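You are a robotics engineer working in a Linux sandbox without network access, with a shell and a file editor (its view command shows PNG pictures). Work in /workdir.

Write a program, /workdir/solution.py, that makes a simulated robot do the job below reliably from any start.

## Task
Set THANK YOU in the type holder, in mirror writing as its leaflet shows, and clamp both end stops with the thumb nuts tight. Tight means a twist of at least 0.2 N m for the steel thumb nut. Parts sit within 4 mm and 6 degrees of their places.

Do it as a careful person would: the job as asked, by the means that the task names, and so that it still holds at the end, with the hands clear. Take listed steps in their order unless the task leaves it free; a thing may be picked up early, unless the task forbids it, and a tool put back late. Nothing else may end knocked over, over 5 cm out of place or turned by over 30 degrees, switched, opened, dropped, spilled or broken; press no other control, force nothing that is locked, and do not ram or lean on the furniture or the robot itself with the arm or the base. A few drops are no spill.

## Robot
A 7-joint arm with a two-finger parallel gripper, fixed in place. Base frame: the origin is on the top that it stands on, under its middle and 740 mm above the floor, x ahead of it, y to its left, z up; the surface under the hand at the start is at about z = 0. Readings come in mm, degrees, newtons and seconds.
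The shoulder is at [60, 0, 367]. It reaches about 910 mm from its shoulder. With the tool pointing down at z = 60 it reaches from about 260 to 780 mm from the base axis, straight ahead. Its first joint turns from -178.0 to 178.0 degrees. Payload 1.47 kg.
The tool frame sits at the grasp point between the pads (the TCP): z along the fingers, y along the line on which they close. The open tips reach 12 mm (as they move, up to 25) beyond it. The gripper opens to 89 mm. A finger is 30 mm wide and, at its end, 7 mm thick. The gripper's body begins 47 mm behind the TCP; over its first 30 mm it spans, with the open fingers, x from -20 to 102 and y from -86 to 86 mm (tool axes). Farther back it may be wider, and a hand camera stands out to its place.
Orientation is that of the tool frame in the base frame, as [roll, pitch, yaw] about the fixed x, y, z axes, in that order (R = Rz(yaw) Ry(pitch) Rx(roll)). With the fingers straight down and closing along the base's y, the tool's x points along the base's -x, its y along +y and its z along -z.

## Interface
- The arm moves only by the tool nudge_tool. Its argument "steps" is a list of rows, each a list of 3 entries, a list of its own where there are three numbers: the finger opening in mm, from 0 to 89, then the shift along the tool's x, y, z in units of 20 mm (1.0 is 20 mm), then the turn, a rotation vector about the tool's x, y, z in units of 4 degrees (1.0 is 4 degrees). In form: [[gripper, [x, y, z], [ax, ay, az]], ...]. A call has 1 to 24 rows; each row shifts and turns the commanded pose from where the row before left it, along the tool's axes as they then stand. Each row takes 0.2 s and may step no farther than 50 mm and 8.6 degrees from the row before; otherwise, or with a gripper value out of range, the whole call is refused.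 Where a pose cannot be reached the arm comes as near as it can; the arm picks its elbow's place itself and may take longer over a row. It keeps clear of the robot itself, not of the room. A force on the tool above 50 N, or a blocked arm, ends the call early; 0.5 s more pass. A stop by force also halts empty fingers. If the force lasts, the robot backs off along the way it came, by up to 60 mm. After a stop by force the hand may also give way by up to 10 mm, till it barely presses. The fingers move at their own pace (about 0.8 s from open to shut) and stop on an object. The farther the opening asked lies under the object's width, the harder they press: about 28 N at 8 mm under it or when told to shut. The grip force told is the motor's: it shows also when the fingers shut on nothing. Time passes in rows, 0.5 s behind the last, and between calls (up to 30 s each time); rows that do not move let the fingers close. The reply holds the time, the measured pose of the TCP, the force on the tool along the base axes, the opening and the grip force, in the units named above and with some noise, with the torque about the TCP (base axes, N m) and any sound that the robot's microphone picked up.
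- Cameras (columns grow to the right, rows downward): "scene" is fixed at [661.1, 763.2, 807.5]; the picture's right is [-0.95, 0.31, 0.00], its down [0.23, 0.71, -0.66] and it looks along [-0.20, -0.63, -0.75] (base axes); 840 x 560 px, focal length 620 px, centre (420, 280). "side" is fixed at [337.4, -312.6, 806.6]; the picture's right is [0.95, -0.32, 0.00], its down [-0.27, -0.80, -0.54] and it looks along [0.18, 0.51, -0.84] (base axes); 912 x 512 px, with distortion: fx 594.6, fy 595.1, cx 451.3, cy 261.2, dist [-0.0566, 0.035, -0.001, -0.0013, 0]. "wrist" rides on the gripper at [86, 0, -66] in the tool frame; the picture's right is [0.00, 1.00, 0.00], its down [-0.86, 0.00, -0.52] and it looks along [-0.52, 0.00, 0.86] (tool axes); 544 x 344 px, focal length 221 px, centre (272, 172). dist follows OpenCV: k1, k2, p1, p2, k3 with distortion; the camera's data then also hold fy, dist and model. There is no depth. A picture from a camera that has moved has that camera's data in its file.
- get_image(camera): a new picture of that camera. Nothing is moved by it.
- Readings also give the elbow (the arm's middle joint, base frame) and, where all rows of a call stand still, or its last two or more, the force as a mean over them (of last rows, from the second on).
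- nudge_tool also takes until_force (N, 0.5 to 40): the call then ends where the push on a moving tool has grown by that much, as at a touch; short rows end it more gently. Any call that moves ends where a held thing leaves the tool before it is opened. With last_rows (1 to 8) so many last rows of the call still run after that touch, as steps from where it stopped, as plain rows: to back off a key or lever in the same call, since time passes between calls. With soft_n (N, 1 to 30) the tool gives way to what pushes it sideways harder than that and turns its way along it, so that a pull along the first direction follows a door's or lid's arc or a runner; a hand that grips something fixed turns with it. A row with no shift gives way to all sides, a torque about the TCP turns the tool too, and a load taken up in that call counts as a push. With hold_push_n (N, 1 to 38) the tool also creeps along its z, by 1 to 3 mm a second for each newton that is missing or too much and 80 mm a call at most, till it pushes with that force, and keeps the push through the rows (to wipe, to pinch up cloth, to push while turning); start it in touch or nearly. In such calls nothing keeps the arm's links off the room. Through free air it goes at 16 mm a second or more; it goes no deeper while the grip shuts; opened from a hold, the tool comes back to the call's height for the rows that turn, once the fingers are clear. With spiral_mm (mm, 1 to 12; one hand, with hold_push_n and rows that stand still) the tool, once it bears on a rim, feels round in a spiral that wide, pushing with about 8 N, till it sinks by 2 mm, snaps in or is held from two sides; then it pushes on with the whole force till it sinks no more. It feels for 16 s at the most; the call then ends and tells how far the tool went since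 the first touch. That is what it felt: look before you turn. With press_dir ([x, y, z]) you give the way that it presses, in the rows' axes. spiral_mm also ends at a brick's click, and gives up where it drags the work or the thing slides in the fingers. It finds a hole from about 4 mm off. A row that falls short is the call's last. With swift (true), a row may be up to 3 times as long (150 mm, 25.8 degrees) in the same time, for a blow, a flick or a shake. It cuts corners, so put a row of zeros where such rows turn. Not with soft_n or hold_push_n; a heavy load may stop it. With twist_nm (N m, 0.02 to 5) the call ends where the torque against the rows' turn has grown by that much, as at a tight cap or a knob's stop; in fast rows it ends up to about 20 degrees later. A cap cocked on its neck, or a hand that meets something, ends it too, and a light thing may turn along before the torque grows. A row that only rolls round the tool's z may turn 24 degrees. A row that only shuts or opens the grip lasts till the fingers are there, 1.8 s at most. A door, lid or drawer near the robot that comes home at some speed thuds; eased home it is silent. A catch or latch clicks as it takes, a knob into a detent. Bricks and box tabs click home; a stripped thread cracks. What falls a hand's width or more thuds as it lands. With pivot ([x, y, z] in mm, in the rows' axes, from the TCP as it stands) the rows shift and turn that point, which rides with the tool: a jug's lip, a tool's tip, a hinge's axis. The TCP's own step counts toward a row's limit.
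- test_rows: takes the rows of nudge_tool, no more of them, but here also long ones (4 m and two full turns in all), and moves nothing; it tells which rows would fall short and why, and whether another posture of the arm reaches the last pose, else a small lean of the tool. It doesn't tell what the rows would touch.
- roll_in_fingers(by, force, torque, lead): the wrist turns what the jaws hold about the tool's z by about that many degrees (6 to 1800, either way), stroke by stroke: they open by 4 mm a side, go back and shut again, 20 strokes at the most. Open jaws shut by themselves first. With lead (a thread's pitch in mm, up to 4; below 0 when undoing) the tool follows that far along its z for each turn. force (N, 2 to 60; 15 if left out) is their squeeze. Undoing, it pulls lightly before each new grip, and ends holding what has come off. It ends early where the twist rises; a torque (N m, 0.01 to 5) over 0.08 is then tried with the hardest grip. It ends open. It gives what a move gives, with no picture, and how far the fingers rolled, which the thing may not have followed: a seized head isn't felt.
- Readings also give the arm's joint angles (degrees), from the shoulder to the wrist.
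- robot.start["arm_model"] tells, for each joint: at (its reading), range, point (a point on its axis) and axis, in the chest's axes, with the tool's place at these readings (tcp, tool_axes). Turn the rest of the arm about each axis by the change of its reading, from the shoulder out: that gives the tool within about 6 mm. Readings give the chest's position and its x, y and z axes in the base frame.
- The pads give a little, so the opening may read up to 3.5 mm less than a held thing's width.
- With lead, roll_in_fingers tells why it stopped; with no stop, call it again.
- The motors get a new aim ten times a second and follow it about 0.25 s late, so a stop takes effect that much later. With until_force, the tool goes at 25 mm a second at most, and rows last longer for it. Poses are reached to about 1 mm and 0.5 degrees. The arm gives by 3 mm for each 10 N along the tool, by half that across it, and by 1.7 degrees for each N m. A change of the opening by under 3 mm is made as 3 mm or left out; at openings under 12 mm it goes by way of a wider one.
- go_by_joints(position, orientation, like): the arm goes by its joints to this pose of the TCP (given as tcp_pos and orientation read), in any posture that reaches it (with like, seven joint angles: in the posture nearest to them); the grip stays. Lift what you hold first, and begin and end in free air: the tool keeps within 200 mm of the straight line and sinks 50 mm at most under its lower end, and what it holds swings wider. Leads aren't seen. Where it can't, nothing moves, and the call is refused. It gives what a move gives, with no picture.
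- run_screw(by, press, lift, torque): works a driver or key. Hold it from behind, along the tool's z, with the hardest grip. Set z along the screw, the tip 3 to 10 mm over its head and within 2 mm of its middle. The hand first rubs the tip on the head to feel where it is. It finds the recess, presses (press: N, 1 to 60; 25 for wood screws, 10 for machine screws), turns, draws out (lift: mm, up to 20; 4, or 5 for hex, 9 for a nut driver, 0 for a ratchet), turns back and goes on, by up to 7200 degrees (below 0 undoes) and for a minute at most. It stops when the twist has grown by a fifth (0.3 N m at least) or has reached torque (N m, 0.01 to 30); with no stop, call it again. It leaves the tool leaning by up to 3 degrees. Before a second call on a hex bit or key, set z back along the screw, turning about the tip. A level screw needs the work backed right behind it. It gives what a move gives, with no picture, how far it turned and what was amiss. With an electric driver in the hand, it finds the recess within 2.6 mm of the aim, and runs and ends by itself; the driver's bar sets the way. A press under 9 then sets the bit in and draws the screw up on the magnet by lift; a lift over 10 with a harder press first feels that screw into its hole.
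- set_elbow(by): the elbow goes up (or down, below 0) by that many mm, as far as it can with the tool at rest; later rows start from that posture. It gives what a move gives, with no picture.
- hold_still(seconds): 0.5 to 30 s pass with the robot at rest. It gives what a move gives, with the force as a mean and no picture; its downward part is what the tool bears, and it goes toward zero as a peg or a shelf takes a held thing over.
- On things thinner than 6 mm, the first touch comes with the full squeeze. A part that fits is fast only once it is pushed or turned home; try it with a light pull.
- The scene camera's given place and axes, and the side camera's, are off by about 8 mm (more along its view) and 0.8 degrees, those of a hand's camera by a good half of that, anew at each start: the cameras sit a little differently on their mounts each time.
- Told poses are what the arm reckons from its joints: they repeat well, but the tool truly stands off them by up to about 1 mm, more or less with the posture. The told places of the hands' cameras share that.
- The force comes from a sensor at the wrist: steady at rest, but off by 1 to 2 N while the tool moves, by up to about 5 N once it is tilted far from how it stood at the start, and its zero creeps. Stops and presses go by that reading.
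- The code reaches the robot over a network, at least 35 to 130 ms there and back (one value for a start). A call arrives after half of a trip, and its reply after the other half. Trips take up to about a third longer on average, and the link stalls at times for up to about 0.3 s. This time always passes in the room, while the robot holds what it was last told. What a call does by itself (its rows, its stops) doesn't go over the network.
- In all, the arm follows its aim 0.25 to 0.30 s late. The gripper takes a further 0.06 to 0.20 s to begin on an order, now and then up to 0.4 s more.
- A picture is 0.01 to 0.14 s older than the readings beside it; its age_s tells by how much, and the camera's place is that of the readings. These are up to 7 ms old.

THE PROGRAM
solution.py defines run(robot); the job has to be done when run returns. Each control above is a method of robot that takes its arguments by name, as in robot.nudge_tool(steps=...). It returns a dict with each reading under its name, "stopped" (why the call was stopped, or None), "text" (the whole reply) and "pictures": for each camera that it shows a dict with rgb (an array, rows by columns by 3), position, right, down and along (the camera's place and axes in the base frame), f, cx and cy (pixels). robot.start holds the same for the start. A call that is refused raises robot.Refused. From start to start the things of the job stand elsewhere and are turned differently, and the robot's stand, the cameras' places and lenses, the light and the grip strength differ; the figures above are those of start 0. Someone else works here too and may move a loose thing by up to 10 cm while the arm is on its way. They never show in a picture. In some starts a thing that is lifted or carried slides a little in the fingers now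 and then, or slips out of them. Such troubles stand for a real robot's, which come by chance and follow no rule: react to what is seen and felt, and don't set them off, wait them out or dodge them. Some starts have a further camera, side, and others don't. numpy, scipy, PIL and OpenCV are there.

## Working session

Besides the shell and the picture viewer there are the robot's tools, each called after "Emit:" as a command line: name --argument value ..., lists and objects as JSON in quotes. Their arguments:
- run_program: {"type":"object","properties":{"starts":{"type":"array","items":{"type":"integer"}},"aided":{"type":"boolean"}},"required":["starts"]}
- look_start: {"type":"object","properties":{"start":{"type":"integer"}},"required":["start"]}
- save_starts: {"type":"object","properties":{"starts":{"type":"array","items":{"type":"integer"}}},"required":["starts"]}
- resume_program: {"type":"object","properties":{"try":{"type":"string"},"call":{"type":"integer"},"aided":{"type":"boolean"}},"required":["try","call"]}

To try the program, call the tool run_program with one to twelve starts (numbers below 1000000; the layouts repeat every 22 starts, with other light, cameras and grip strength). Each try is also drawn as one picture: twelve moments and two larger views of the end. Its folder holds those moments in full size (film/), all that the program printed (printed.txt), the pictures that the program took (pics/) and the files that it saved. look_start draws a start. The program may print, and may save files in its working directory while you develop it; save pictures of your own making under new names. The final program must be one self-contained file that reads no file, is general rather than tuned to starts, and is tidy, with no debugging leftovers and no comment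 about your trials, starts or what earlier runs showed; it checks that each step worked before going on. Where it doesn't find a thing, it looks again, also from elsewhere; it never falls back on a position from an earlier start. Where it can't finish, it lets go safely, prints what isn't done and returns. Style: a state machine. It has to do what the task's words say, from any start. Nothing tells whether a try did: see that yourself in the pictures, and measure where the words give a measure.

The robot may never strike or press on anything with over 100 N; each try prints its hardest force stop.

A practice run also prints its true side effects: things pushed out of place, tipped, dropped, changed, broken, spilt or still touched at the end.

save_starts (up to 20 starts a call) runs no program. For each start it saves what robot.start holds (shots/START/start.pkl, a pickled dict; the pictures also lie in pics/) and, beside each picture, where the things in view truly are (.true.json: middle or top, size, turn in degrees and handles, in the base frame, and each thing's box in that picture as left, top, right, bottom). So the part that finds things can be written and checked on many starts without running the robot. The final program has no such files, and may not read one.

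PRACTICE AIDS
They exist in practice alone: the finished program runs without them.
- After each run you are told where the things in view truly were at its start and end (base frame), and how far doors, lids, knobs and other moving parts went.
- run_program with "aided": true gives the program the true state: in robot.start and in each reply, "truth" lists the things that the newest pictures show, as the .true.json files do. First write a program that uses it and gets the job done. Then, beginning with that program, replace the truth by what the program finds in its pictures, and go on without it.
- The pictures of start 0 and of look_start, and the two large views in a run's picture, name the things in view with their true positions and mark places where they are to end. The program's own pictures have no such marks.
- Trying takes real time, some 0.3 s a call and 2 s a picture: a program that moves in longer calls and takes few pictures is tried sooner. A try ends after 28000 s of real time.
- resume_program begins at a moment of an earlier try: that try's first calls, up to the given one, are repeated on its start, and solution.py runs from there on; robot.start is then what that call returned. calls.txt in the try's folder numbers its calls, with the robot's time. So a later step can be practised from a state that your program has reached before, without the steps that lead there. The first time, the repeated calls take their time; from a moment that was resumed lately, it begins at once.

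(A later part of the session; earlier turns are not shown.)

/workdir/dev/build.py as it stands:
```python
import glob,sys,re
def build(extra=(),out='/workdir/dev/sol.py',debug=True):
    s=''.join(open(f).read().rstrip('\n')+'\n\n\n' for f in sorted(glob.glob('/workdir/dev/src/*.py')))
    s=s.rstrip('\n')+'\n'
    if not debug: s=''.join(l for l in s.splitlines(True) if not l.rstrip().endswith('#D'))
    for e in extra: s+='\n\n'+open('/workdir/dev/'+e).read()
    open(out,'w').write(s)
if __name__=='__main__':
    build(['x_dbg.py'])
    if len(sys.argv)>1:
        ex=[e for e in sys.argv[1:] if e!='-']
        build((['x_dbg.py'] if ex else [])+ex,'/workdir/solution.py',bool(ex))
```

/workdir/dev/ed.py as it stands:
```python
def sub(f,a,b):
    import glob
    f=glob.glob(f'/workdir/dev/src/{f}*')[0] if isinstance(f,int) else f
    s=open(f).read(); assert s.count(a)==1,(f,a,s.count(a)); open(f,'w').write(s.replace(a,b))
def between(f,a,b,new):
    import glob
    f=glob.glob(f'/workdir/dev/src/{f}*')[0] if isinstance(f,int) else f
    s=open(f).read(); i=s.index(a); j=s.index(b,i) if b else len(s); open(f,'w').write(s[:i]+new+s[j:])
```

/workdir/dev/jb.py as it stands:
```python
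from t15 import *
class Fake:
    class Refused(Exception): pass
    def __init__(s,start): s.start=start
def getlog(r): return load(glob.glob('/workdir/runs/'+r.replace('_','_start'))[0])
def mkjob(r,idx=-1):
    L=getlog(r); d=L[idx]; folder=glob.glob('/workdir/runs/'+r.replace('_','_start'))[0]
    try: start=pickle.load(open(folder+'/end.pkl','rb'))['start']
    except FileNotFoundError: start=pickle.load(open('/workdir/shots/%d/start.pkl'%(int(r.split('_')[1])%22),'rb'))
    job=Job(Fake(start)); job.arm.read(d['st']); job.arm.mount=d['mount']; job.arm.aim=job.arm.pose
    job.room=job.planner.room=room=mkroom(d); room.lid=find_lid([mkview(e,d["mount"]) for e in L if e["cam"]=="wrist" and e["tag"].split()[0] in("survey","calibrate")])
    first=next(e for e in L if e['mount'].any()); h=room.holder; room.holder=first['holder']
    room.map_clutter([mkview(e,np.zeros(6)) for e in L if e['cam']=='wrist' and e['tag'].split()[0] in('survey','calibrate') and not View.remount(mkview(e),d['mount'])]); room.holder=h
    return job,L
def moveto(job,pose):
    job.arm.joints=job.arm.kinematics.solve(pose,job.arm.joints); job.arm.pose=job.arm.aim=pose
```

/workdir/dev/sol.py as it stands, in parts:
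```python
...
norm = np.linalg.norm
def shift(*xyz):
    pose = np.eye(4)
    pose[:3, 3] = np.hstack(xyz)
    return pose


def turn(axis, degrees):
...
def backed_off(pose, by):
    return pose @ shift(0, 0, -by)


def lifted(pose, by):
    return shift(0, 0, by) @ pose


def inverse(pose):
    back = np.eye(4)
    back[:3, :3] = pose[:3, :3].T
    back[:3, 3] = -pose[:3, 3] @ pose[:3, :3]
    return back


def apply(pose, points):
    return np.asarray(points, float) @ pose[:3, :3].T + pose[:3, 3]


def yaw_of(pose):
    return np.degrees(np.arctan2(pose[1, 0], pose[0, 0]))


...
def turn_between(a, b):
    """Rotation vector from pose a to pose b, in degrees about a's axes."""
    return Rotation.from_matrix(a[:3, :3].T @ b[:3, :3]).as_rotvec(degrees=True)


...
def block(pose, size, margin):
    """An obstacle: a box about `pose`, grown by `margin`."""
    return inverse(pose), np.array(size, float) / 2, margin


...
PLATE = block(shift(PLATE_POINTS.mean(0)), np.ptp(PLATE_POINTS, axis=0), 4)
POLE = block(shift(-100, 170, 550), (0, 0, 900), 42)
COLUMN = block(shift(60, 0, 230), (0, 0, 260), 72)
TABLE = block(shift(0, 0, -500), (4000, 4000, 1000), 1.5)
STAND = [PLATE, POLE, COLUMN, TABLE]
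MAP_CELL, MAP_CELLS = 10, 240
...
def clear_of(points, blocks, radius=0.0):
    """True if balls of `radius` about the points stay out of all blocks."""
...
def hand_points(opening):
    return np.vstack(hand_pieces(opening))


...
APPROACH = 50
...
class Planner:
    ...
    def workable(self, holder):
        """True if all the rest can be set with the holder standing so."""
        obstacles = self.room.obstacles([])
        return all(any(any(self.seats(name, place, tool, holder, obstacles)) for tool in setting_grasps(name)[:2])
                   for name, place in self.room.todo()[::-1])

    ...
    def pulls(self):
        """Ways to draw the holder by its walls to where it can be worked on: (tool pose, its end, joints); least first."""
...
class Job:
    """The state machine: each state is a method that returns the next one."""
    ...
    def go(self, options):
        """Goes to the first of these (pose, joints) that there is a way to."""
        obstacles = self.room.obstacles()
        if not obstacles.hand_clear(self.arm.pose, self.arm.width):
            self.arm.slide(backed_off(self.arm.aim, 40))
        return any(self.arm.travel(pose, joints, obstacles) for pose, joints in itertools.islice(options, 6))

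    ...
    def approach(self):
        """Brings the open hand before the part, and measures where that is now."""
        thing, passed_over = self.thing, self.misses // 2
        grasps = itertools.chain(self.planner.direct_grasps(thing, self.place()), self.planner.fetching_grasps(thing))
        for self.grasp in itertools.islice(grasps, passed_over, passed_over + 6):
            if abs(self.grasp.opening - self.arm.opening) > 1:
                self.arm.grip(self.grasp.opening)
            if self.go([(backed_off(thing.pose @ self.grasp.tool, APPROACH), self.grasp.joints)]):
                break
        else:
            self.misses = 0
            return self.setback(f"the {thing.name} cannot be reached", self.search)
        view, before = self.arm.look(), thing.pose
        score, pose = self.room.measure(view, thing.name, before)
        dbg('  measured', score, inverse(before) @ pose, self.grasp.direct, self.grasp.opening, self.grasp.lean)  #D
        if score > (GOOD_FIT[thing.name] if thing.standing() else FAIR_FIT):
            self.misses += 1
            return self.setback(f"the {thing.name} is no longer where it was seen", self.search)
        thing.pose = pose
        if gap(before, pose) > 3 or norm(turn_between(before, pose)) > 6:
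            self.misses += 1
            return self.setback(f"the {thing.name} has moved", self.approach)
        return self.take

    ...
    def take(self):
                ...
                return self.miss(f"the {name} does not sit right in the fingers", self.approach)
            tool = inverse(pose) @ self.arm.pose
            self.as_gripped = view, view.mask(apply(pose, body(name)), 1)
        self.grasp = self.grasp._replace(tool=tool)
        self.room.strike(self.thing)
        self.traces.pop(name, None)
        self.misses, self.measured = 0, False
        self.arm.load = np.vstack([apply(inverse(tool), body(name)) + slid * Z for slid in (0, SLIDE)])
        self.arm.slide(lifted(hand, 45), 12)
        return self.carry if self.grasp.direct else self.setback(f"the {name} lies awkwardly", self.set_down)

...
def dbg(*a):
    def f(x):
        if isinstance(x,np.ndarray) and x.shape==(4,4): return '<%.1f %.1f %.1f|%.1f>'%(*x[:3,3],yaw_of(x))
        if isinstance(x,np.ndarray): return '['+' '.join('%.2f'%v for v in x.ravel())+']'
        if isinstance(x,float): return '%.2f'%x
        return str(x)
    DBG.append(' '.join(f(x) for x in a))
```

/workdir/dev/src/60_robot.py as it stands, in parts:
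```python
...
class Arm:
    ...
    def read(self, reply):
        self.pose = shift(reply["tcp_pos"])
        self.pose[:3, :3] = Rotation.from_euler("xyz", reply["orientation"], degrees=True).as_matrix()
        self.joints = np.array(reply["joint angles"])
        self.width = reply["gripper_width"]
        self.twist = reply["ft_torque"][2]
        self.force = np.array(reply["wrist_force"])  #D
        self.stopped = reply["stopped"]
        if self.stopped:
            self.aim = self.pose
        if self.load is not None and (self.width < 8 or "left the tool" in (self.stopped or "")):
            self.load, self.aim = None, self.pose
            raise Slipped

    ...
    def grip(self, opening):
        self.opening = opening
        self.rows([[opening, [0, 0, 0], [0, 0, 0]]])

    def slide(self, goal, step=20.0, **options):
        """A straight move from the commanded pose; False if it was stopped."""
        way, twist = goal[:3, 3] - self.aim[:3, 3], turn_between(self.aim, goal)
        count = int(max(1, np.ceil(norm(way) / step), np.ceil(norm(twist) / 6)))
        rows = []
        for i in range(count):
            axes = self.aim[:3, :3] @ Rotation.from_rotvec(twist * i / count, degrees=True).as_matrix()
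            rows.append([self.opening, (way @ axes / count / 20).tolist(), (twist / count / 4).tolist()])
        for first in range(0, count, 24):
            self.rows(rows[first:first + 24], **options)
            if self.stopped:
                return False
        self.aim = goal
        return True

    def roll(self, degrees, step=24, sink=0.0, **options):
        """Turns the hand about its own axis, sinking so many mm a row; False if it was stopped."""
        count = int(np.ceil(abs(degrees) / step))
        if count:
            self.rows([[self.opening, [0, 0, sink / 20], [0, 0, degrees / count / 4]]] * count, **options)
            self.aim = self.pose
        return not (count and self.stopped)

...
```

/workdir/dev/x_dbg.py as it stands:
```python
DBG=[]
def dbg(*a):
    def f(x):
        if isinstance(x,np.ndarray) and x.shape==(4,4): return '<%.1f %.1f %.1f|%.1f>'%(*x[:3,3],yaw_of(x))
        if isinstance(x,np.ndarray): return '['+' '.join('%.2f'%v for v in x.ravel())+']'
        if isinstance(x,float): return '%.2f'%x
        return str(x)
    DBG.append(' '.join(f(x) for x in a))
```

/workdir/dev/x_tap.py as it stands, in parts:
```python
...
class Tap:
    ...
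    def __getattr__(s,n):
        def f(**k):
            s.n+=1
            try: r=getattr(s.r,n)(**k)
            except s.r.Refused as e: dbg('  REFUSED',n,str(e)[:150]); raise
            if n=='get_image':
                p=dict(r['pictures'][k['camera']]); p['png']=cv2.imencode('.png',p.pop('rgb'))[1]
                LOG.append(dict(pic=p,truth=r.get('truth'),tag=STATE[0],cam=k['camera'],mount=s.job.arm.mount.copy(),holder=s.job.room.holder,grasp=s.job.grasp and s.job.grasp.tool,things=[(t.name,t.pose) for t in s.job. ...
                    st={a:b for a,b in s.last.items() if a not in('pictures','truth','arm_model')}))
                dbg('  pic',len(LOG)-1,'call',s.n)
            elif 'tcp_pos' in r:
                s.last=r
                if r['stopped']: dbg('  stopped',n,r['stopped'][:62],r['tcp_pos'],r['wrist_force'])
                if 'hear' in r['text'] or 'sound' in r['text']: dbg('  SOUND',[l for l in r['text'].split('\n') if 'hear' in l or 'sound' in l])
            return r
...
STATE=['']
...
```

```bash
cd /workdir/dev; python3 - <<'E'
from ed import *
sub(30,'''POLE = block(''','''CORNER = block(shift(135, 215, 85), (0, 0, 30), 12)
POLE = block(''')
sub(30,'STAND = [PLATE, POLE, COLUMN, TABLE]','STAND = [PLATE, CORNER, POLE, COLUMN, TABLE]')
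sub(60,'''        self.stopped = reply["stopped"]
''','''        self.stopped = reply["stopped"] or ("out of reach" if "out of reach" in reply["text"] else None)
''')
between(60,'    def slide(self, goal','    def roll(','''    def rows_to(self, goal, step):
        """The rows of a straight move from the commanded pose."""
        way, twist = goal[:3, 3] - self.aim[:3, 3], turn_between(self.aim, goal)
        count = int(max(1, np.ceil(norm(way) / step), np.ceil(norm(twist) / 6)))
        rows = []
        for i in range(count):
            axes = self.aim[:3, :3] @ Rotation.from_rotvec(twist * i / count, degrees=True).as_matrix()
            rows.append([self.opening, (way @ axes / count / 20).tolist(), (twist / count / 4).tolist()])
        return rows

    def can_slide(self, goal):
        return "fall short" not in self.robot.test_rows(steps=self.rows_to(goal, 10))["text"]

    def slide(self, goal, step=20.0, **options):
        """Moves straight to a pose; False if it was stopped."""
        rows = self.rows_to(goal, step)
        for first in range(0, len(rows), 24):
            self.rows(rows[first:first + 24], **options)
            if self.stopped:
                return False
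        self.aim = goal
        return True

''')
sub(80,'''passed_over, passed_over + 6):
            if abs(self.grasp.opening - self.arm.opening) > 1:
                self.arm.grip(self.grasp.opening)
            if self.go([(backed_off(thing.pose @ self.grasp.tool, APPROACH), self.grasp.joints)]):
                break
''','''passed_over, passed_over + 15):
            hand = thing.pose @ self.grasp.tool
            if abs(self.grasp.opening - self.arm.opening) > 1:
                self.arm.grip(self.grasp.opening)
            if self.go([(backed_off(hand, APPROACH), self.grasp.joints)]) and self.arm.can_slide(hand):
                break
''')
sub(80,'''        self.arm.slide(lifted(hand, 45), 12)
''','''        rise = np.vstack([apply(lifted(hand, by), points) for by in (15, 30, 45)
                          for points in (hand_points(round(self.arm.width)), self.arm.load)])
        self.arm.slide(lifted(hand, 45) if clear_of(rise, [PLATE, CORNER]) else backed_off(hand, APPROACH), 12)
''')
s=open('x_tap.py').read()
s=s.replace("""                if 'hear' in""","""                if 'out of reach' in r['text']: dbg('! SHORT',STATE[0],[l[48:] for l in r['text'].split('\\n') if 'out of reach' in l])
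                if 'hear' in""")
s=s.replace("""            if n=='get_image':""","""            if n=='test_rows' and 'short' in r['text']: dbg('! WOULD',r['text'][:120])
            if n=='get_image':""")
open('x_tap.py','w').write(s)
E
sed -n 38,75p src/60_robot.py; python3 build.py x_tap.py; grep -n "def between" -A8 ed.py
```

```text
    def rows(self, rows, **options):
        self.read(self.robot.nudge_tool(steps=rows, **options))

    def grip(self, opening):
        self.opening = opening
        self.rows([[opening, [0, 0, 0], [0, 0, 0]]])

    def rows_to(self, goal, step):
        """The rows of a straight move from the commanded pose."""
        way, twist = goal[:3, 3] - self.aim[:3, 3], turn_between(self.aim, goal)
        count = int(max(1, np.ceil(norm(way) / step), np.ceil(norm(twist) / 6)))
        rows = []
        for i in range(count):
            axes = self.aim[:3, :3] @ Rotation.from_rotvec(twist * i / count, degrees=True).as_matrix()
            rows.append([self.opening, (way @ axes / count / 20).tolist(), (twist / count / 4).tolist()])
        return rows

    def can_slide(self, goal):
        return "fall short" not in self.robot.test_rows(steps=self.rows_to(goal, 10))["text"]

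    def slide(self, goal, step=20.0, **options):
        """Moves straight to a pose; False if it was stopped."""
        rows = self.rows_to(goal, step)
        for first in range(0, len(rows), 24):
            self.rows(rows[first:first + 24], **options)
            if self.stopped:
                return False
        self.aim = goal
        return True

    def roll(self, degrees, step=24, sink=0.0, **options):
        """Turns the hand about its own axis, sinking so many mm a row; False if it was stopped."""
        count = int(np.ceil(abs(degrees) / step))
        if count:
            self.rows([[self.opening, [0, 0, sink / 20], [0, 0, degrees / count / 4]]] * count, **options)
            self.aim = self.pose
        return not (count and self.stopped)
5:def between(f,a,b,new):
6-    import glob
7-    f=glob.glob(f'/workdir/dev/src/{f}*')[0] if isinstance(f,int) else f
8-    s=open(f).read(); i=s.index(a); j=s.index(b,i) if b else len(s); open(f,'w').write(s[:i]+new+s[j:])
```

```bash
cd /workdir; grep -n -E "pull|holder (about|anew)|^!|make_room" runs/042_start87/dbg.txt | cut -c1-200; for d in runs/0*; do if grep -q "pulled" $d/dbg.txt 2>/dev/null; then echo $d; grep -E "pull |calibrated|holder anew" $d/dbg.txt | cut -c1-170; fi; done
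```

```text
72:make_room None <460.5 119.1 106.3|-30.0>
73:  pull <174.6 275.1 40.6|10.5> <177.6 298.0 40.6|0.5>
74:  pulled 35.60 <177.2 298.0 37.7|2.2> [-4.10 -9.70 -0.40]
78:  holder about <113.0 290.0 0.0|4.8> 1.23
81:  holder anew <116.3 291.8 0.0|6.0> <116.6 291.8 0.0|5.9>
82:! 0 the holder stands in the way of the hand
84:make_room None <105.5 313.4 154.3|-64.0>
85:  pull <146.5 294.9 40.6|5.9> <152.8 311.6 40.6|5.9>
86:  pulled 33.60 <153.4 314.6 38.0|6.7> [-0.70 -4.10 -0.40]
90:  holder about <117.3 313.8 0.0|7.1> 1.12
93:  holder anew <120.4 310.9 0.0|6.9> <120.8 310.9 0.0|6.9>
94:! 0 the holder stands in the way of the hand
185:! 5 the fingers shut on nothing in place of the space
197:! examined space <361.6 29.7 9.5|14.8> [0.00 -0.00 1.00] 0.14 3
296:! felt stop [-1.89 0.17 0.74] stopped in row 4: it sank and bears again, or is held from two sides; the commanded pose is now the measured one
310:! 10 the stop slipped out of the fingers
323:! examined stop <391.6 288.0 7.5|-168.3> [-0.00 -0.00 1.00] 0.23 3
348:! felt stop [-0.65 -0.25 -0.12] stopped in row 4: it sank and bears again, or is held from two sides; the commanded pose is now the measured one
runs/023_start25
  calibrated [1.28 -2.13 -13.69 0.38 -0.08 0.02] <189.7 349.7 0.0|90.0> 0.23 4
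  pull <189.7 349.7 40.6|90.0> <197.7 357.7 40.6|95.0>
  holder anew True <192.8 351.0 0.0|91.8>
  pull <192.8 351.0 40.6|91.8> <200.8 351.2 40.6|96.8>
  holder anew True <197.6 350.0 0.0|95.5>
  pull <198.3 350.5 40.6|95.2> <166.5 347.5 40.6|110.2>
  holder anew True <169.9 345.0 0.0|108.9>
  pull <169.9 345.0 40.6|108.9> <202.7 347.8 40.6|98.9>
  holder anew True <197.2 346.9 0.0|99.9>
  pull <197.2 346.9 40.6|99.9> <205.1 348.3 40.6|99.9>
  holder anew True <198.0 346.6 0.0|100.1>
  pull <198.0 346.6 40.6|100.1> <205.9 348.0 40.6|100.1>
  holder anew True <198.2 347.2 0.0|100.3>
  pull <198.2 347.2 40.6|100.3> <206.1 348.6 40.6|100.3>
  holder anew True <198.5 345.8 0.0|100.6>
  pull <198.5 345.8 40.6|100.6> <206.4 347.2 40.6|100.6>
  holder anew True <199.2 346.5 0.0|100.7>
  pull <199.2 346.5 40.6|100.7> <207.1 348.0 40.6|100.7>
  holder anew True <199.1 346.5 0.0|100.7>
  pull <199.1 346.5 40.6|100.7> <206.9 348.0 40.6|100.7>
  holder anew True <199.6 346.7 0.0|100.9>
  pull <199.6 346.7 40.6|100.9> <199.6 346.7 40.6|95.9>
  holder anew True <199.2 345.9 0.0|100.9>
  pull <199.2 345.9 40.6|100.9> <207.0 347.4 40.6|100.9>
  holder anew True <200.3 346.6 0.0|101.1>
  pull <200.3 346.6 40.6|101.1> <200.3 346.6 40.6|96.1>
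  holder anew True <200.5 345.6 0.0|101.0>
runs/023_start27
  calibrated [-6.30 -5.09 -6.23 0.05 0.50 -0.82] <357.1 41.2 0.0|37.5> 0.12 4
  pull <357.1 41.2 40.6|37.5> <361.9 34.9 40.6|42.5>
  holder anew True <358.4 37.5 0.0|40.9>
  pull <358.4 37.5 40.6|40.9> <358.4 37.5 40.6|45.9>
  holder anew True <358.4 37.3 0.0|40.9>
  pull <358.4 37.3 40.6|40.9> <358.4 37.3 40.6|45.9>
  holder anew True <358.5 37.6 0.0|40.9>
  pull <358.5 37.6 40.6|40.9> <358.5 37.6 40.6|45.9>
  holder anew True <358.3 37.6 0.0|41.0>
  pull <358.3 37.6 40.6|41.0> <358.3 37.6 40.6|46.0>
  holder anew True <358.5 37.6 0.0|41.1>
  pull <358.5 37.6 40.6|41.1> <358.5 37.6 40.6|46.1>
  holder anew True <358.5 37.6 0.0|41.1>
  pull <358.5 37.6 40.6|41.1> <358.5 37.6 40.6|46.1>
  holder anew True <358.4 37.5 0.0|41.1>
  pull <358.4 37.5 40.6|41.1> <358.4 37.5 40.6|46.1>
  holder anew True <358.3 37.5 0.0|41.1>
  pull <358.3 37.5 40.6|41.1> <358.3 37.5 40.6|46.1>
  holder anew True <358.1 37.4 0.0|41.2>
  pull <358.1 37.4 40.6|41.2> <358.1 37.4 40.6|46.2>
  holder anew True <358.4 37.5 0.0|41.2>
  pull <358.4 37.5 40.6|41.2> <358.4 37.5 40.6|46.2>
  holder anew True <358.3 37.3 0.0|41.3>
  pull <358.3 37.3 40.6|41.3> <358.3 37.3 40.6|46.3>
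  holder anew True <358.3 37.5 0.0|41.3>
  pull <358.3 37.5 40.6|41.3> <358.3 37.5 40.6|46.3>
  holder anew True <358.7 37.5 0.0|41.3>
  pull <358.7 37.5 40.6|41.3> <358.7 37.5 40.6|46.3>
  holder anew True <358.7 37.6 0.0|41.3>
  pull <358.7 37.6 40.6|41.3> <358.7 37.6 40.6|46.3>
  holder anew True <358.7 37.4 0.0|41.3>
runs/023_start33
  calibrated [0.58 1.10 0.68 -0.37 0.45 -0.42] <345.9 78.7 0.0|45.2> 0.14 4
  pull <345.9 78.7 40.6|45.2> <357.2 78.7 40.6|50.2>
  holder anew True <349.0 77.4 0.0|47.5>
  pull <349.0 77.4 40.6|47.5> <354.9 72.0 40.6|52.5>
  holder anew True <351.6 73.5 0.0|50.9>
runs/023_start43
  calibrated None None inf 2
  calibrated [-0.90 -0.57 9.21 -0.20 0.22 -0.63] <116.9 264.3 0.0|10.4> 0.14 3
  pull <173.9 274.9 40.6|10.4> <177.0 297.7 40.6|0.4>
  holder anew True <115.0 283.7 0.0|6.8>
  pull <144.8 287.2 40.6|6.8> <152.0 290.9 40.6|-3.2>
  holder anew True <115.5 283.8 0.0|6.1>
  pull <145.4 287.0 40.6|6.1> <152.6 290.6 40.6|-3.9>
  holder anew True <115.5 284.5 0.0|5.9>
  pull <145.4 287.5 40.6|5.9> <152.6 293.7 40.6|0.9>
  holder anew True <115.4 284.3 0.0|5.9>
  pull <145.2 287.4 40.6|5.9> <152.5 293.6 40.6|0.9>
  holder anew True <115.3 284.6 0.0|5.9>
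  pull <145.2 287.6 40.6|5.9> <152.5 293.8 40.6|0.9>
  holder anew True <115.5 284.1 0.0|5.9>
  pull <145.3 287.2 40.6|5.9> <152.6 293.4 40.6|0.9>
  holder anew True <115.8 284.8 0.0|5.6>
  pull <145.7 287.7 40.6|5.6> <153.0 293.8 40.6|0.6>
  holder anew True <116.2 285.5 0.0|5.2>
  pull <146.1 288.2 40.6|5.2> <153.5 294.2 40.6|0.2>
  holder anew True <116.7 286.0 0.0|4.8>
  pull <146.6 288.5 40.6|4.8> <154.0 294.5 40.6|-0.2>
  holder anew True <116.9 286.0 0.0|4.7>
  pull <146.8 288.5 40.6|4.7> <154.2 294.5 40.6|-0.3>
  holder anew True <117.2 286.4 0.0|4.3>
  pull <147.2 288.6 40.6|4.3> <146.6 293.9 40.6|-0.7>
  holder anew True <116.9 286.9 0.0|3.7>
  pull <146.8 288.8 40.6|3.7> <154.4 294.7 40.6|-1.3>
  holder anew True <117.9 287.3 0.0|3.1>
  pull <147.9 288.9 40.6|3.1> <147.5 294.3 40.6|-1.9>
  holder anew True <117.5 287.7 0.0|2.7>
runs/024_start25
  calibrated [0.67 -2.91 -13.39 0.15 0.08 0.17] <189.9 349.9 0.0|89.9> 0.16 4
  pull <189.9 349.9 40.6|89.9> <205.9 349.9 40.6|94.9>
  holder anew True <206.3 349.0 0.0|95.0>
runs/024_start27
  calibrated [-6.38 -4.94 -6.15 0.09 0.55 -0.92] <357.0 41.2 0.0|37.6> 0.13 4
  pull <357.0 41.2 40.6|37.6> <366.8 28.5 40.6|42.6>
  holder anew True <366.3 28.4 0.0|43.0>
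runs/024_start43
  calibrated [-0.92 -0.81 9.07 -0.20 0.27 -0.75] <116.9 264.5 0.0|10.6> 0.12 3
  pull <173.9 275.1 40.6|10.6> <176.9 298.0 40.6|0.6>
  holder anew True <115.1 290.4 0.0|6.6>
  pull <144.9 293.9 40.6|6.6> <151.0 310.7 40.6|6.6>
  holder anew True <120.0 307.5 0.0|7.6>
runs/027_start47
  calibrated [3.42 2.32 4.42 0.59 -0.73 1.20] <189.4 350.3 0.0|88.7> 0.16 4
  pull <189.4 350.3 40.6|88.7> <205.4 349.9 40.6|93.7>
  holder anew True <204.8 349.1 0.0|92.0>
runs/027_start49
  calibrated [3.21 2.25 -0.34 0.24 -0.37 0.17] <357.0 40.9 0.0|37.3> 0.15 4
  pull <357.0 40.9 40.6|37.3> <366.7 28.2 40.6|42.3>
  holder anew True <364.8 28.2 0.0|42.4>
runs/033_start47
  calibrated [2.15 1.26 3.21 0.59 -0.02 0.18] <189.5 350.8 0.0|89.9> 0.24 4
  pull <189.5 350.8 40.6|89.9> <205.5 350.8 40.6|94.9>
  holder anew True <204.0 348.6 0.0|94.9>
runs/033_start55
  calibrated [-2.38 4.89 0.63 0.79 -0.03 -0.13] <347.4 78.2 0.0|45.1> 0.23 4
  pull <347.4 78.2 40.6|45.1> <358.7 66.9 40.6|50.1>
  holder anew True <359.3 67.3 0.0|49.9>
  holder anew True <358.2 65.8 0.0|49.9>
  holder anew True <358.2 65.6 0.0|50.0>
  holder anew True <359.9 67.5 0.0|49.8>
  holder anew True <359.4 67.1 0.0|49.9>
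  holder anew True <358.3 66.3 0.0|49.9>
  holder anew True <357.9 65.7 0.0|49.9>
  holder anew True <359.4 67.1 0.0|49.9>
  holder anew True <358.3 64.2 0.0|49.6>
  holder anew True <359.0 65.1 0.0|49.6>
  holder anew True <359.0 65.6 0.0|49.6>
  holder anew True <358.6 64.2 0.0|49.8>
  holder anew True <361.1 68.4 0.0|49.7>
  holder anew True <358.8 66.1 0.0|49.8>
  holder anew True <358.3 65.7 0.0|49.9>
  holder anew True <358.0 65.7 0.0|49.9>
  holder anew True <359.4 67.1 0.0|49.9>
  holder anew True <358.8 65.9 0.0|49.8>
  holder anew True <358.4 65.6 0.0|49.9>
  holder anew True <359.3 67.1 0.0|49.9>
  holder anew True <359.2 66.7 0.0|49.9>
runs/035_start55
  calibrated [-1.63 2.91 0.95 0.52 -0.04 -0.35] <347.6 78.1 0.0|45.3> 0.45 4
  pull <347.6 78.1 40.6|45.3> <359.0 66.9 40.6|50.3>
  holder anew <359.6 66.5 0.0|50.7> <359.3 66.4 0.0|50.7>
runs/036_start65
  calibrated [2.98 -1.89 -0.27 -0.26 -0.11 0.26] <117.0 264.1 0.0|10.5> 0.30 3
  pull <174.0 274.7 40.6|10.5> <177.0 297.6 40.6|0.5>
  holder anew <116.2 290.0 0.0|7.5> <116.3 289.8 0.0|7.4>
  pull <146.0 293.7 40.6|7.4> <151.9 310.6 40.6|7.4>
  holder anew <120.2 307.7 0.0|8.2> <120.2 307.7 0.0|8.1>
runs/040_start69
  calibrated [0.99 3.39 -10.80 -0.03 -0.18 0.17] <190.0 350.1 0.0|90.1> 0.20 4
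  pull <190.0 350.1 40.6|90.1> <206.0 350.1 40.6|95.1>
  holder anew <205.8 348.8 0.0|95.7> <205.8 348.3 0.0|95.7>
runs/040_start71
  calibrated [1.01 -1.53 9.86 0.15 -0.05 -0.09] <358.3 41.2 0.0|37.5> 0.25 4
  pull <358.3 41.2 40.6|37.5> <368.1 28.5 40.6|42.5>
  holder anew <366.3 27.3 0.0|42.2> <366.2 27.3 0.0|42.1>
runs/040_start77
  calibrated [-0.27 1.44 -4.66 -0.88 0.24 -0.27] <347.4 78.2 0.0|45.1> 0.29 4
  pull <347.4 78.2 40.6|45.1> <358.7 66.9 40.6|50.1>
  holder anew <358.5 65.4 0.0|50.4> <358.6 65.5 0.0|50.4>
runs/042_start87
  calibrated [4.25 -6.99 -0.83 -0.05 -0.07 0.43] <117.5 264.5 0.0|10.5> 0.32 3
  pull <174.6 275.1 40.6|10.5> <177.6 298.0 40.6|0.5>
  holder anew <116.3 291.8 0.0|6.0> <116.6 291.8 0.0|5.9>
  pull <146.5 294.9 40.6|5.9> <152.8 311.6 40.6|5.9>
  holder anew <120.4 310.9 0.0|6.9> <120.8 310.9 0.0|6.9>
```

View /workdir/runs/042_start87/film.png

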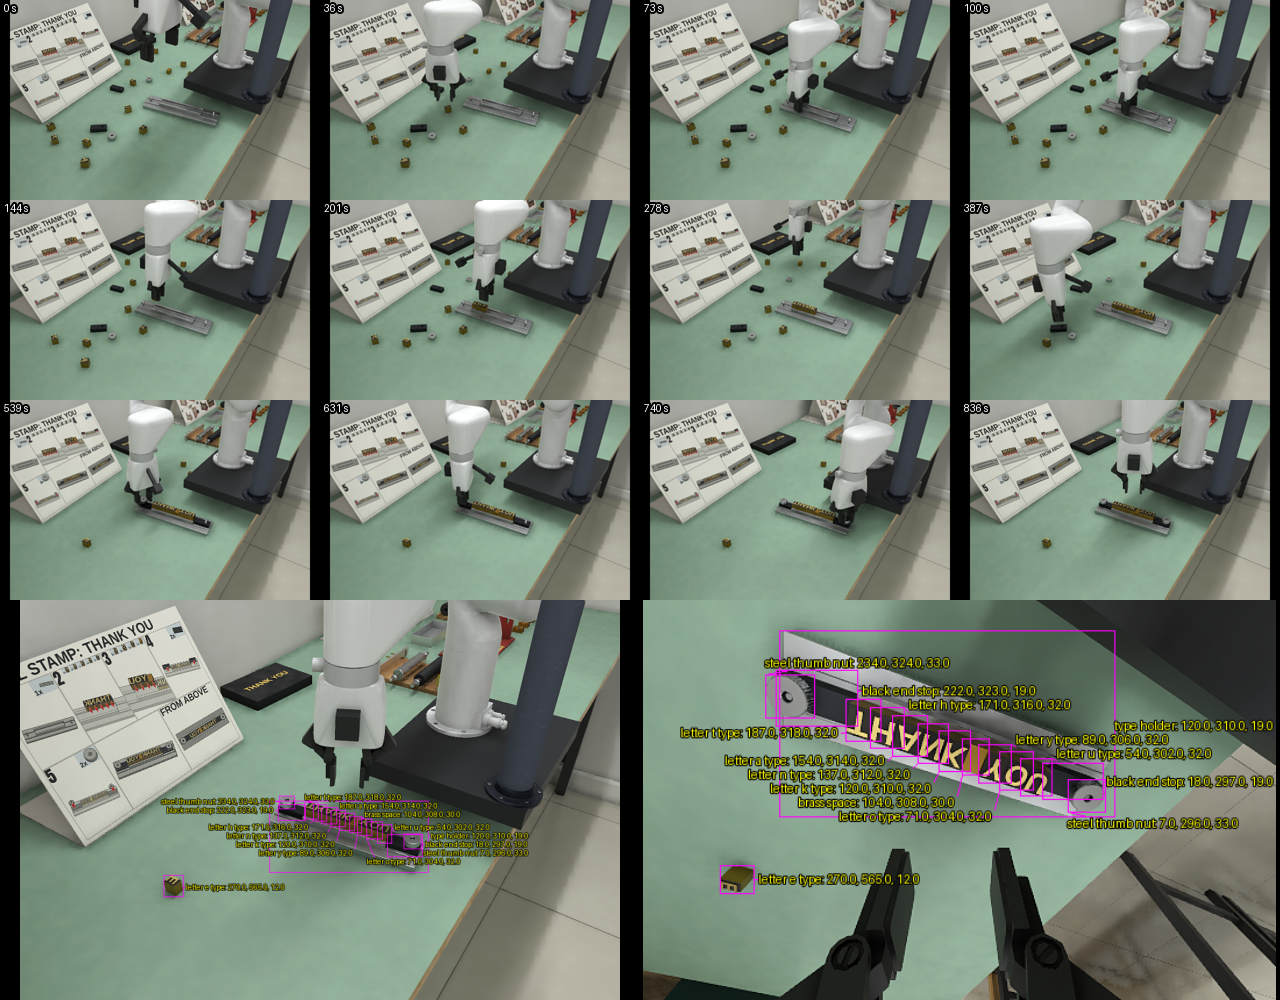

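```bash
cd /workdir/dev; cat > t51.py <<'E'
from jb import *
job,L=mkjob('042_87',20)
first=next(e for e in L if e['mount'].any())
idx=[i for i,e in enumerate(L) if e['tag'].startswith('make_room')][0]
job,L=mkjob('042_87',idx)
h=job.room.holder; print(h[:3,3],yaw_of(h))
for turn_ in (0,-5,-10,-15,-20,-25):
    row=[]
    for dx in (-16,0,16,32):
        ok=[dy for dy in range(0,70,2) if job.planner.workable(shift(dx,dy,0)@h@turn(Z,turn_))]
        row.append(ok[0] if ok else None)
    print(turn_,row,flush=True)
for s,e,j in itertools.islice(job.planner.pulls(),4): print((inverse(h)@s)[:3,3].round(),(e-s)[:3,3].round(),yaw_of(e)-yaw_of(s))
E
time python3 t51.py
```

```text
[117.53 264.55   0.  ] 10.513755600967643
0 [None, 46, 46, 46]
-5 [None, 36, 36, 36]
-10 [None, 30, 30, 30]
-15 [None, 30, 28, 26]
-20 [52, 34, 32, 30]
-25 [42, 38, 34, 28]
[58. -0. 41.] [11. 24.  0.] -9.999999999999998
[58. -0. 41.] [-7. 34.  0.] -4.999999999999998
[58. -0. 41.] [ 1. 36.  0.] -4.999999999999998
[58. -0. 41.] [-6. 29.  0.] -9.999999999999998
real	0m22.013s
user	0m21.591s
sys	0m0.270s
```

```bash
cd /workdir/dev; cat > x_pull.py <<'E'
_pulls=Planner.pulls
def pulls(self):
    for s,e,j in _pulls(self):
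        yield s,shift(0,45,0)@e,j
Planner.pulls=pulls
Job.measure_holder=lambda self: (_ for _ in ()).throw(KeyboardInterrupt) if 0 else setattr(self,'choose',None)
E
python3 build.py x_tap.py x_pull.py
```

```text
(no output)
```

Emit:
run_program --starts '[87]' --aided true

```text
start 87: the program ran to its end; ended at 86 s after 53 calls; force stops 0; side effects: none; picture: runs/045_start87/film.png
truly, at the start (base frame, mm): type holder middle [117.0, 264.0, 19.0], turned -169.0 degrees; letter t type middle [419.0, 578.0, 12.0], turned -4.0 degrees; letter h type middle [362.0, 224.0, 12.0], turned -87.0 degrees; letter a type middle [216.0, 622.0, 12.0], turned 120.0 degrees; letter n type middle [444.0, -56.0, 12.0], turned -75.0 degrees; letter k type middle [360.0, 610.0, 12.0], turned -124.0 degrees; brass space middle [291.0, 65.0, 10.0], turned -180.0 degrees; letter y type middle [163.0, 423.0, 12.0], turned -8.0 degrees; letter o type middle [487.0, 105.0, 12.0], turned 119.0 degrees; letter u type middle [270.0, 368.0, 12.0], turned 146.0 degrees; black end stop middle [288.0, 495.0, 8.0], turned -141.0 degrees; black end stop middle [390.0, 289.0, 8.0], turned -169.0 degrees; steel thumb nut middle [227.0, 499.0, 7.0], turned 161.0 degrees; steel thumb nut middle [325.0, 164.0, 7.0], turned 108.0 degrees; letter e type middle [270.0, 565.0, 12.0], turned -87.0 degrees
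truly, at the end (base frame, mm): type holder middle [139.0, 345.0, 19.0], turned -178.0 degrees; letter t type middle [419.0, 578.0, 12.0], turned -4.0 degrees; letter h type middle [362.0, 224.0, 12.0], turned -87.0 degrees; letter a type middle [216.0, 622.0, 12.0], turned 120.0 degrees; letter n type middle [444.0, -56.0, 12.0], turned -75.0 degrees; letter k type middle [360.0, 610.0, 12.0], turned -124.0 degrees; brass space middle [291.0, 65.0, 10.0], turned -180.0 degrees; letter y type middle [163.0, 423.0, 12.0], turned -8.0 degrees; letter o type middle [487.0, 105.0, 12.0], turned 119.0 degrees; letter u type middle [282.0, 371.0, 12.0], turned 155.0 degrees; black end stop middle [288.0, 495.0, 8.0], turned -141.0 degrees; black end stop middle [390.0, 289.0, 8.0], turned -169.0 degrees; steel thumb nut middle [227.0, 499.0, 7.0], turned 161.0 degrees; steel thumb nut middle [325.0, 164.0, 7.0], turned 108.0 degrees; letter e type middle [270.0, 565.0, 12.0], turned -87.0 degrees; letter v type middle [200.0, 40.0, 12.0], turned -90.0 degrees
0 holder stands in way of
```

```bash
cd /workdir/dev; python3 build.py x_tap.py; cat x_drop.py
```

```text
DROP=dict(p=0.45,most=1)
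_get=Tap.__getattr__
def _getattr(s,n):
    f=_get(s,n)
    if n!='go_by_joints': return f
    def g(**k):
        job=s.job; arm=job.arm
        if 'rng' not in s.__dict__: s.rng=np.random.default_rng(int(abs(s.start['tcp_pos'][0])*10)+DROP.get('seed',0)); s.drops=collections.Counter()
        rng=s.rng; key=len(job.room.built)
        if arm.load is None or not STATE[0].startswith('carry') or s.drops[key]>=DROP['most'] or rng.random()>DROP['p']: return f(**k)
        s.drops[key]+=1; share=min(1,rng.uniform(0.1,1.5)); goal=np.array(k['like'])
        if share<1:
            j=arm.joints+share*(goal-arm.joints); p=arm.kinematics.forward(j)[0]
            k=dict(position=p[:3,3].tolist(),orientation=Rotation.from_matrix(p[:3,:3]).as_euler('xyz',degrees=True).tolist(),like=j.tolist())
        r=f(**k); nud=_get(s,'nudge_tool'); w=r['gripper_width']
        tilt=(rng.normal(size=3)*(0.6,0.6,0.8)).clip(-1.2,1.2); v=np.r_[rng.normal(size=2)*0.2,-0.05]
        nud(steps=[[0,[0,0,-0.1],tilt.tolist()]]*3+[[w+14,v.tolist(),[0,0,0]]]*3+[[w+14,[0,0,0],(-tilt).tolist()]]*3)
        dbg('! DROP',job.thing.name,share,np.array(r['tcp_pos']))
        return nud(steps=[[0,[0,0,0],[0,0,0]]])
    return g
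Tap.__getattr__=_getattr
```

Emit:
run_program --starts '[82]' --aided true

```text
start 82: the program ran to its end; ended at 1233 s after 782 calls; force stops 0; side effects: none; picture: runs/046_start82/film.png
truly, at the start (base frame, mm): type holder middle [142.0, 453.0, 19.0], turned -77.0 degrees; letter t type middle [121.0, 632.0, 12.0], turned -17.0 degrees; letter h type middle [247.0, 358.0, 12.0], turned -75.0 degrees; letter a type middle [418.0, 472.0, 12.0], turned -178.0 degrees; letter n type middle [179.0, 201.0, 12.0], turned 135.0 degrees; letter k type middle [272.0, 712.0, 12.0], turned 74.0 degrees; brass space middle [471.0, 91.0, 10.0], turned 44.0 degrees; letter y type middle [382.0, 699.0, 12.0], turned -31.0 degrees; letter o type middle [329.0, 250.0, 12.0], turned -117.0 degrees; letter u type middle [377.0, 475.0, 12.0], turned 118.0 degrees; black end stop middle [330.0, 399.0, 8.0], turned 158.0 degrees; black end stop middle [399.0, 247.0, 8.0], turned 11.0 degrees; steel thumb nut middle [365.0, 598.0, 7.0], turned 175.0 degrees; steel thumb nut middle [315.0, 148.0, 7.0], turned -30.0 degrees; type leaflet middle [559.0, 362.0, 133.0], turned -90.0 degrees; letter e type middle [270.0, 615.0, 12.0], turned -87.0 degrees
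truly, at the end (base frame, mm): type holder middle [142.0, 453.0, 19.0], turned -77.0 degrees; letter t type middle [127.0, 519.0, 32.0], turned 104.0 degrees; letter h type middle [131.0, 503.0, 32.0], turned 104.0 degrees; letter a type middle [135.0, 486.0, 32.0], turned 103.0 degrees; letter n type middle [138.0, 469.0, 32.0], turned -77.0 degrees; letter k type middle [142.0, 453.0, 32.0], turned 103.0 degrees; brass space middle [146.0, 437.0, 30.0], turned -77.0 degrees; letter y type middle [149.0, 422.0, 32.0], turned 103.0 degrees; letter o type middle [154.0, 405.0, 32.0], turned -77.0 degrees; letter u type middle [158.0, 388.0, 32.0], turned 103.0 degrees; black end stop middle [118.0, 553.0, 19.0], turned 103.0 degrees; black end stop middle [166.0, 353.0, 19.0], turned -77.0 degrees; steel thumb nut middle [168.0, 341.0, 33.0], turned 67.0 degrees; steel thumb nut middle [116.0, 565.0, 33.0], turned 3.0 degrees; letter e type middle [270.0, 615.0, 12.0], turned -87.0 degrees; letter v type middle [200.0, 90.0, 12.0], turned -90.0 degrees
THANK YOU is set and both end stops are clamped.
hing in plac; 12 fingers shut on nothing in plac; 12 fingers shut on nothing in plac; 12 fingers shut on nothing in plac; 12 fingers shut on nothing in plac; 12 fingers shut on nothing in plac; 12 fingers shut on nothing in plac; 12 nut is no longer where it was s; 12 nut is no longer where it was s
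```

```bash
cd /workdir; grep -n "^!" runs/046_start82/dbg.txt | cut -c1-180; awk 'NR>=385' runs/046_start82/dbg.txt | grep -v "  pic" | head -90 | cut -c1-180
```

```text
112:! 3 the N lies awkwardly
123:! examined N <300.8 325.0 11.5|135.1> [0.00 0.00 1.00] 0.27 3
147:! 4 the K is no longer where it was seen
159:! examined K <334.3 780.5 11.5|75.9> [0.00 -0.00 1.00] 0.20 3
167:! 4 the K lies awkwardly
178:! examined K <275.3 550.4 11.5|76.2> [-0.00 0.00 1.00] 0.27 3
208:! 5 the space has slid in the fingers
219:! examined space <50.6 400.4 9.5|103.1> [0.00 -0.00 1.00] 0.18 3
244:! 6 the Y lies awkwardly
255:! examined Y <275.8 550.8 11.5|-30.9> [0.00 0.00 1.00] 0.25 3
386:! 12 the nut slipped out of the fingers
399:! examined nut <284.1 505.1 6.5|0.0> [0.00 0.00 -1.00] 0.35 3
424:! 12 the fingers shut on nothing in place of the nut
436:! examined nut <284.1 503.1 6.5|-99.8> [-0.00 -0.00 -1.00] 0.44 3
444:! 12 the fingers shut on nothing in place of the nut
456:! examined nut <281.6 505.0 6.5|0.0> [0.00 0.00 -1.00] 0.33 3
464:! 12 the fingers shut on nothing in place of the nut
476:! examined nut <281.7 503.1 6.5|0.0> [0.00 0.00 -1.00] 0.43 3
484:! 12 the fingers shut on nothing in place of the nut
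496:! examined nut <282.5 500.7 6.5|-64.1> [0.00 0.00 -1.00] 0.42 3
504:! 12 the fingers shut on nothing in place of the nut
516:! examined nut <279.9 501.5 6.5|0.0> [0.00 0.00 -1.00] 0.38 3
530:! 12 the fingers shut on nothing in place of the nut
542:! examined nut <279.4 498.4 6.5|160.5> [0.00 -0.00 -1.00] 0.36 3
550:! 12 the fingers shut on nothing in place of the nut
562:! examined nut <283.6 501.8 6.5|-61.6> [-0.00 0.00 -1.00] 0.45 3
570:! 12 the nut lies awkwardly
579:! examined nut <301.6 500.3 13.0|0.0> [-1.00 0.00 0.00] 0.63 3
586:! 12 the nut is no longer where it was seen
596:! examined nut <301.4 500.0 13.0|0.0> [-1.00 0.00 0.00] 0.69 3
603:! 12 the nut is no longer where it was seen
613:! examined nut <298.4 501.2 13.0|0.0> [-1.00 -0.00 0.00] 0.65 3
621:! 12 the nut lies awkwardly
631:! examined nut <297.5 500.7 6.5|177.4> [0.00 -0.00 1.00] 0.28 3
lost nut <232.1 460.6 88.5|119.4>
! 12 the nut slipped out of the fingers
search nut <233.9 461.6 119.0|119.4>
  stray [282.15 506.06 12.00] 1.86
  stray [122.15 502.06 12.00] 0.63
examine nut <234.8 462.2 200.4|14.4>
  stray [285.35 504.46 7.00] 2.29
  stray [316.55 490.06 50.00] 0.97
  stray [270.95 540.46 50.00] 0.71
! examined nut <284.1 505.1 6.5|0.0> [0.00 0.00 -1.00] 0.35 3
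inspect nut <272.1 511.8 90.6|-30.7>
  look at <45.8 120.2 10.0|0.0> 1
inspect nut <272.1 511.8 90.6|-30.7>
  look at <45.8 120.2 10.0|0.0> 2
inspect nut <272.1 511.8 90.6|-30.7>
  look at <45.8 120.2 10.0|0.0> 3
inspect nut <272.1 511.8 90.6|-30.7>
  look at <99.8 12.5 10.0|0.0> 1
inspect nut <272.1 511.8 90.6|-30.7>
  look at <99.8 12.5 10.0|0.0> 2
inspect nut <272.1 511.8 90.6|-30.7>
  look at <99.8 12.5 10.0|0.0> 3
inspect nut <272.1 511.8 90.6|-30.7>
  things E[271, 615] V[201, 89] R[271, 30] nut[284, 505] None[100, 12] None[46, 120]
choose nut <272.1 511.8 90.6|-30.7>
review nut <272.1 511.8 90.6|-30.7>
  review 2 [True, True, True, True, True, True, True, True, True, True, True, True]
choose nut <122.4 440.7 154.1|33.0>
approach nut <122.4 440.7 154.1|33.0>
  measured 0.56 <-0.4 -0.8 0.0|0.0> False 42.00 65.00
take nut <284.0 538.0 77.5|89.9>
! 12 the fingers shut on nothing in place of the nut
search nut <282.9 539.4 77.5|89.9>
  stray [283.78 501.89 7.00] 1.79
examine nut <284.4 506.4 200.2|10.0>
  stray [284.58 502.69 7.00] 2.09
  stray [320.58 502.69 50.00] 0.79
  stray [258.18 531.49 50.00] 0.71
! examined nut <284.1 503.1 6.5|-99.8> [-0.00 -0.00 -1.00] 0.44 3
inspect nut <272.2 503.2 85.8|-10.2>
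  things E[271, 615] V[201, 89] R[271, 30] None[100, 12] None[46, 120] nut[284, 503]
choose nut <272.2 503.2 85.8|-10.2>
approach nut <272.2 503.2 85.8|-10.2>
  measured 0.34 <0.4 -0.7 0.0|0.0> False 42.00 65.00
take nut <316.8 497.3 77.0|-10.0>
! 12 the fingers shut on nothing in place of the nut
search nut <316.3 496.5 76.7|-9.5>
  stray [280.70 506.59 7.00] 1.80
examine nut <284.8 502.3 200.1|-64.5>
  stray [281.50 504.99 7.00] 2.16
  stray [312.70 480.99 50.00] 0.76
  stray [245.50 490.59 50.00] 0.70
! examined nut <281.6 505.0 6.5|0.0> [0.00 0.00 -1.00] 0.33 3
inspect nut <291.6 510.2 85.6|-159.4>
  things E[271, 615] V[201, 89] R[271, 30] None[100, 12] None[46, 120] nut[282, 505]
choose nut <291.6 510.2 85.6|-159.4>
approach nut <291.6 510.2 85.6|-159.4>
  measured 0.49 <0.1 -1.4 0.0|0.0> False 41.11 65.00
take nut <289.7 536.6 77.5|74.9>
! 12 the fingers shut on nothing in place of the nut
search nut <289.9 537.8 76.7|75.0>
  stray [281.73 502.39 7.00] 1.77
examine nut <281.7 506.5 199.9|44.9>
  stray [282.53 503.19 7.00] 2.11
  stray [289.73 539.19 50.00] 0.71
  stray [251.33 479.19 50.00] 0.69
! examined nut <281.7 503.1 6.5|0.0> [0.00 0.00 -1.00] 0.43 3
inspect nut <277.8 490.9 85.7|74.7>
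  things E[271, 615] V[201, 89] R[271, 30] None[46, 120] nut[282, 503]
choose nut <277.8 490.9 85.7|74.7>
approach nut <277.8 490.9 85.7|74.7>
  measured 0.51 <0.4 -0.6 0.0|0.0> False 41.11 65.00
take nut <290.0 534.7 77.2|74.9>
! 12 the fingers shut on nothing in place of the nut
search nut <290.2 535.5 77.6|74.9>
  stray [282.08 499.75 7.00] 1.78
examine nut <282.9 504.0 200.4|69.9>
  stray [282.88 500.55 7.00] 2.11
  stray [316.48 512.55 50.00] 0.79
  stray [249.28 522.15 50.00] 0.69
! examined nut <282.5 500.7 6.5|-64.1> [0.00 0.00 -1.00] 0.42 3
inspect nut <270.9 495.0 85.5|24.9>
  things E[271, 615] V[201, 89] R[271, 30] None[46, 120] nut[283, 501]
choose nut <270.9 495.0 85.5|24.9>
approach nut <270.9 495.0 85.5|24.9>
  measured 0.34 <0.8 -0.1 0.0|-0.0> False 42.00 65.00
take nut <315.5 498.5 77.8|-4.1>
! 12 the fingers shut on nothing in place of the nut
search nut <315.5 496.9 76.7|-4.1>
  stray [278.97 500.02 7.00] 1.77
```

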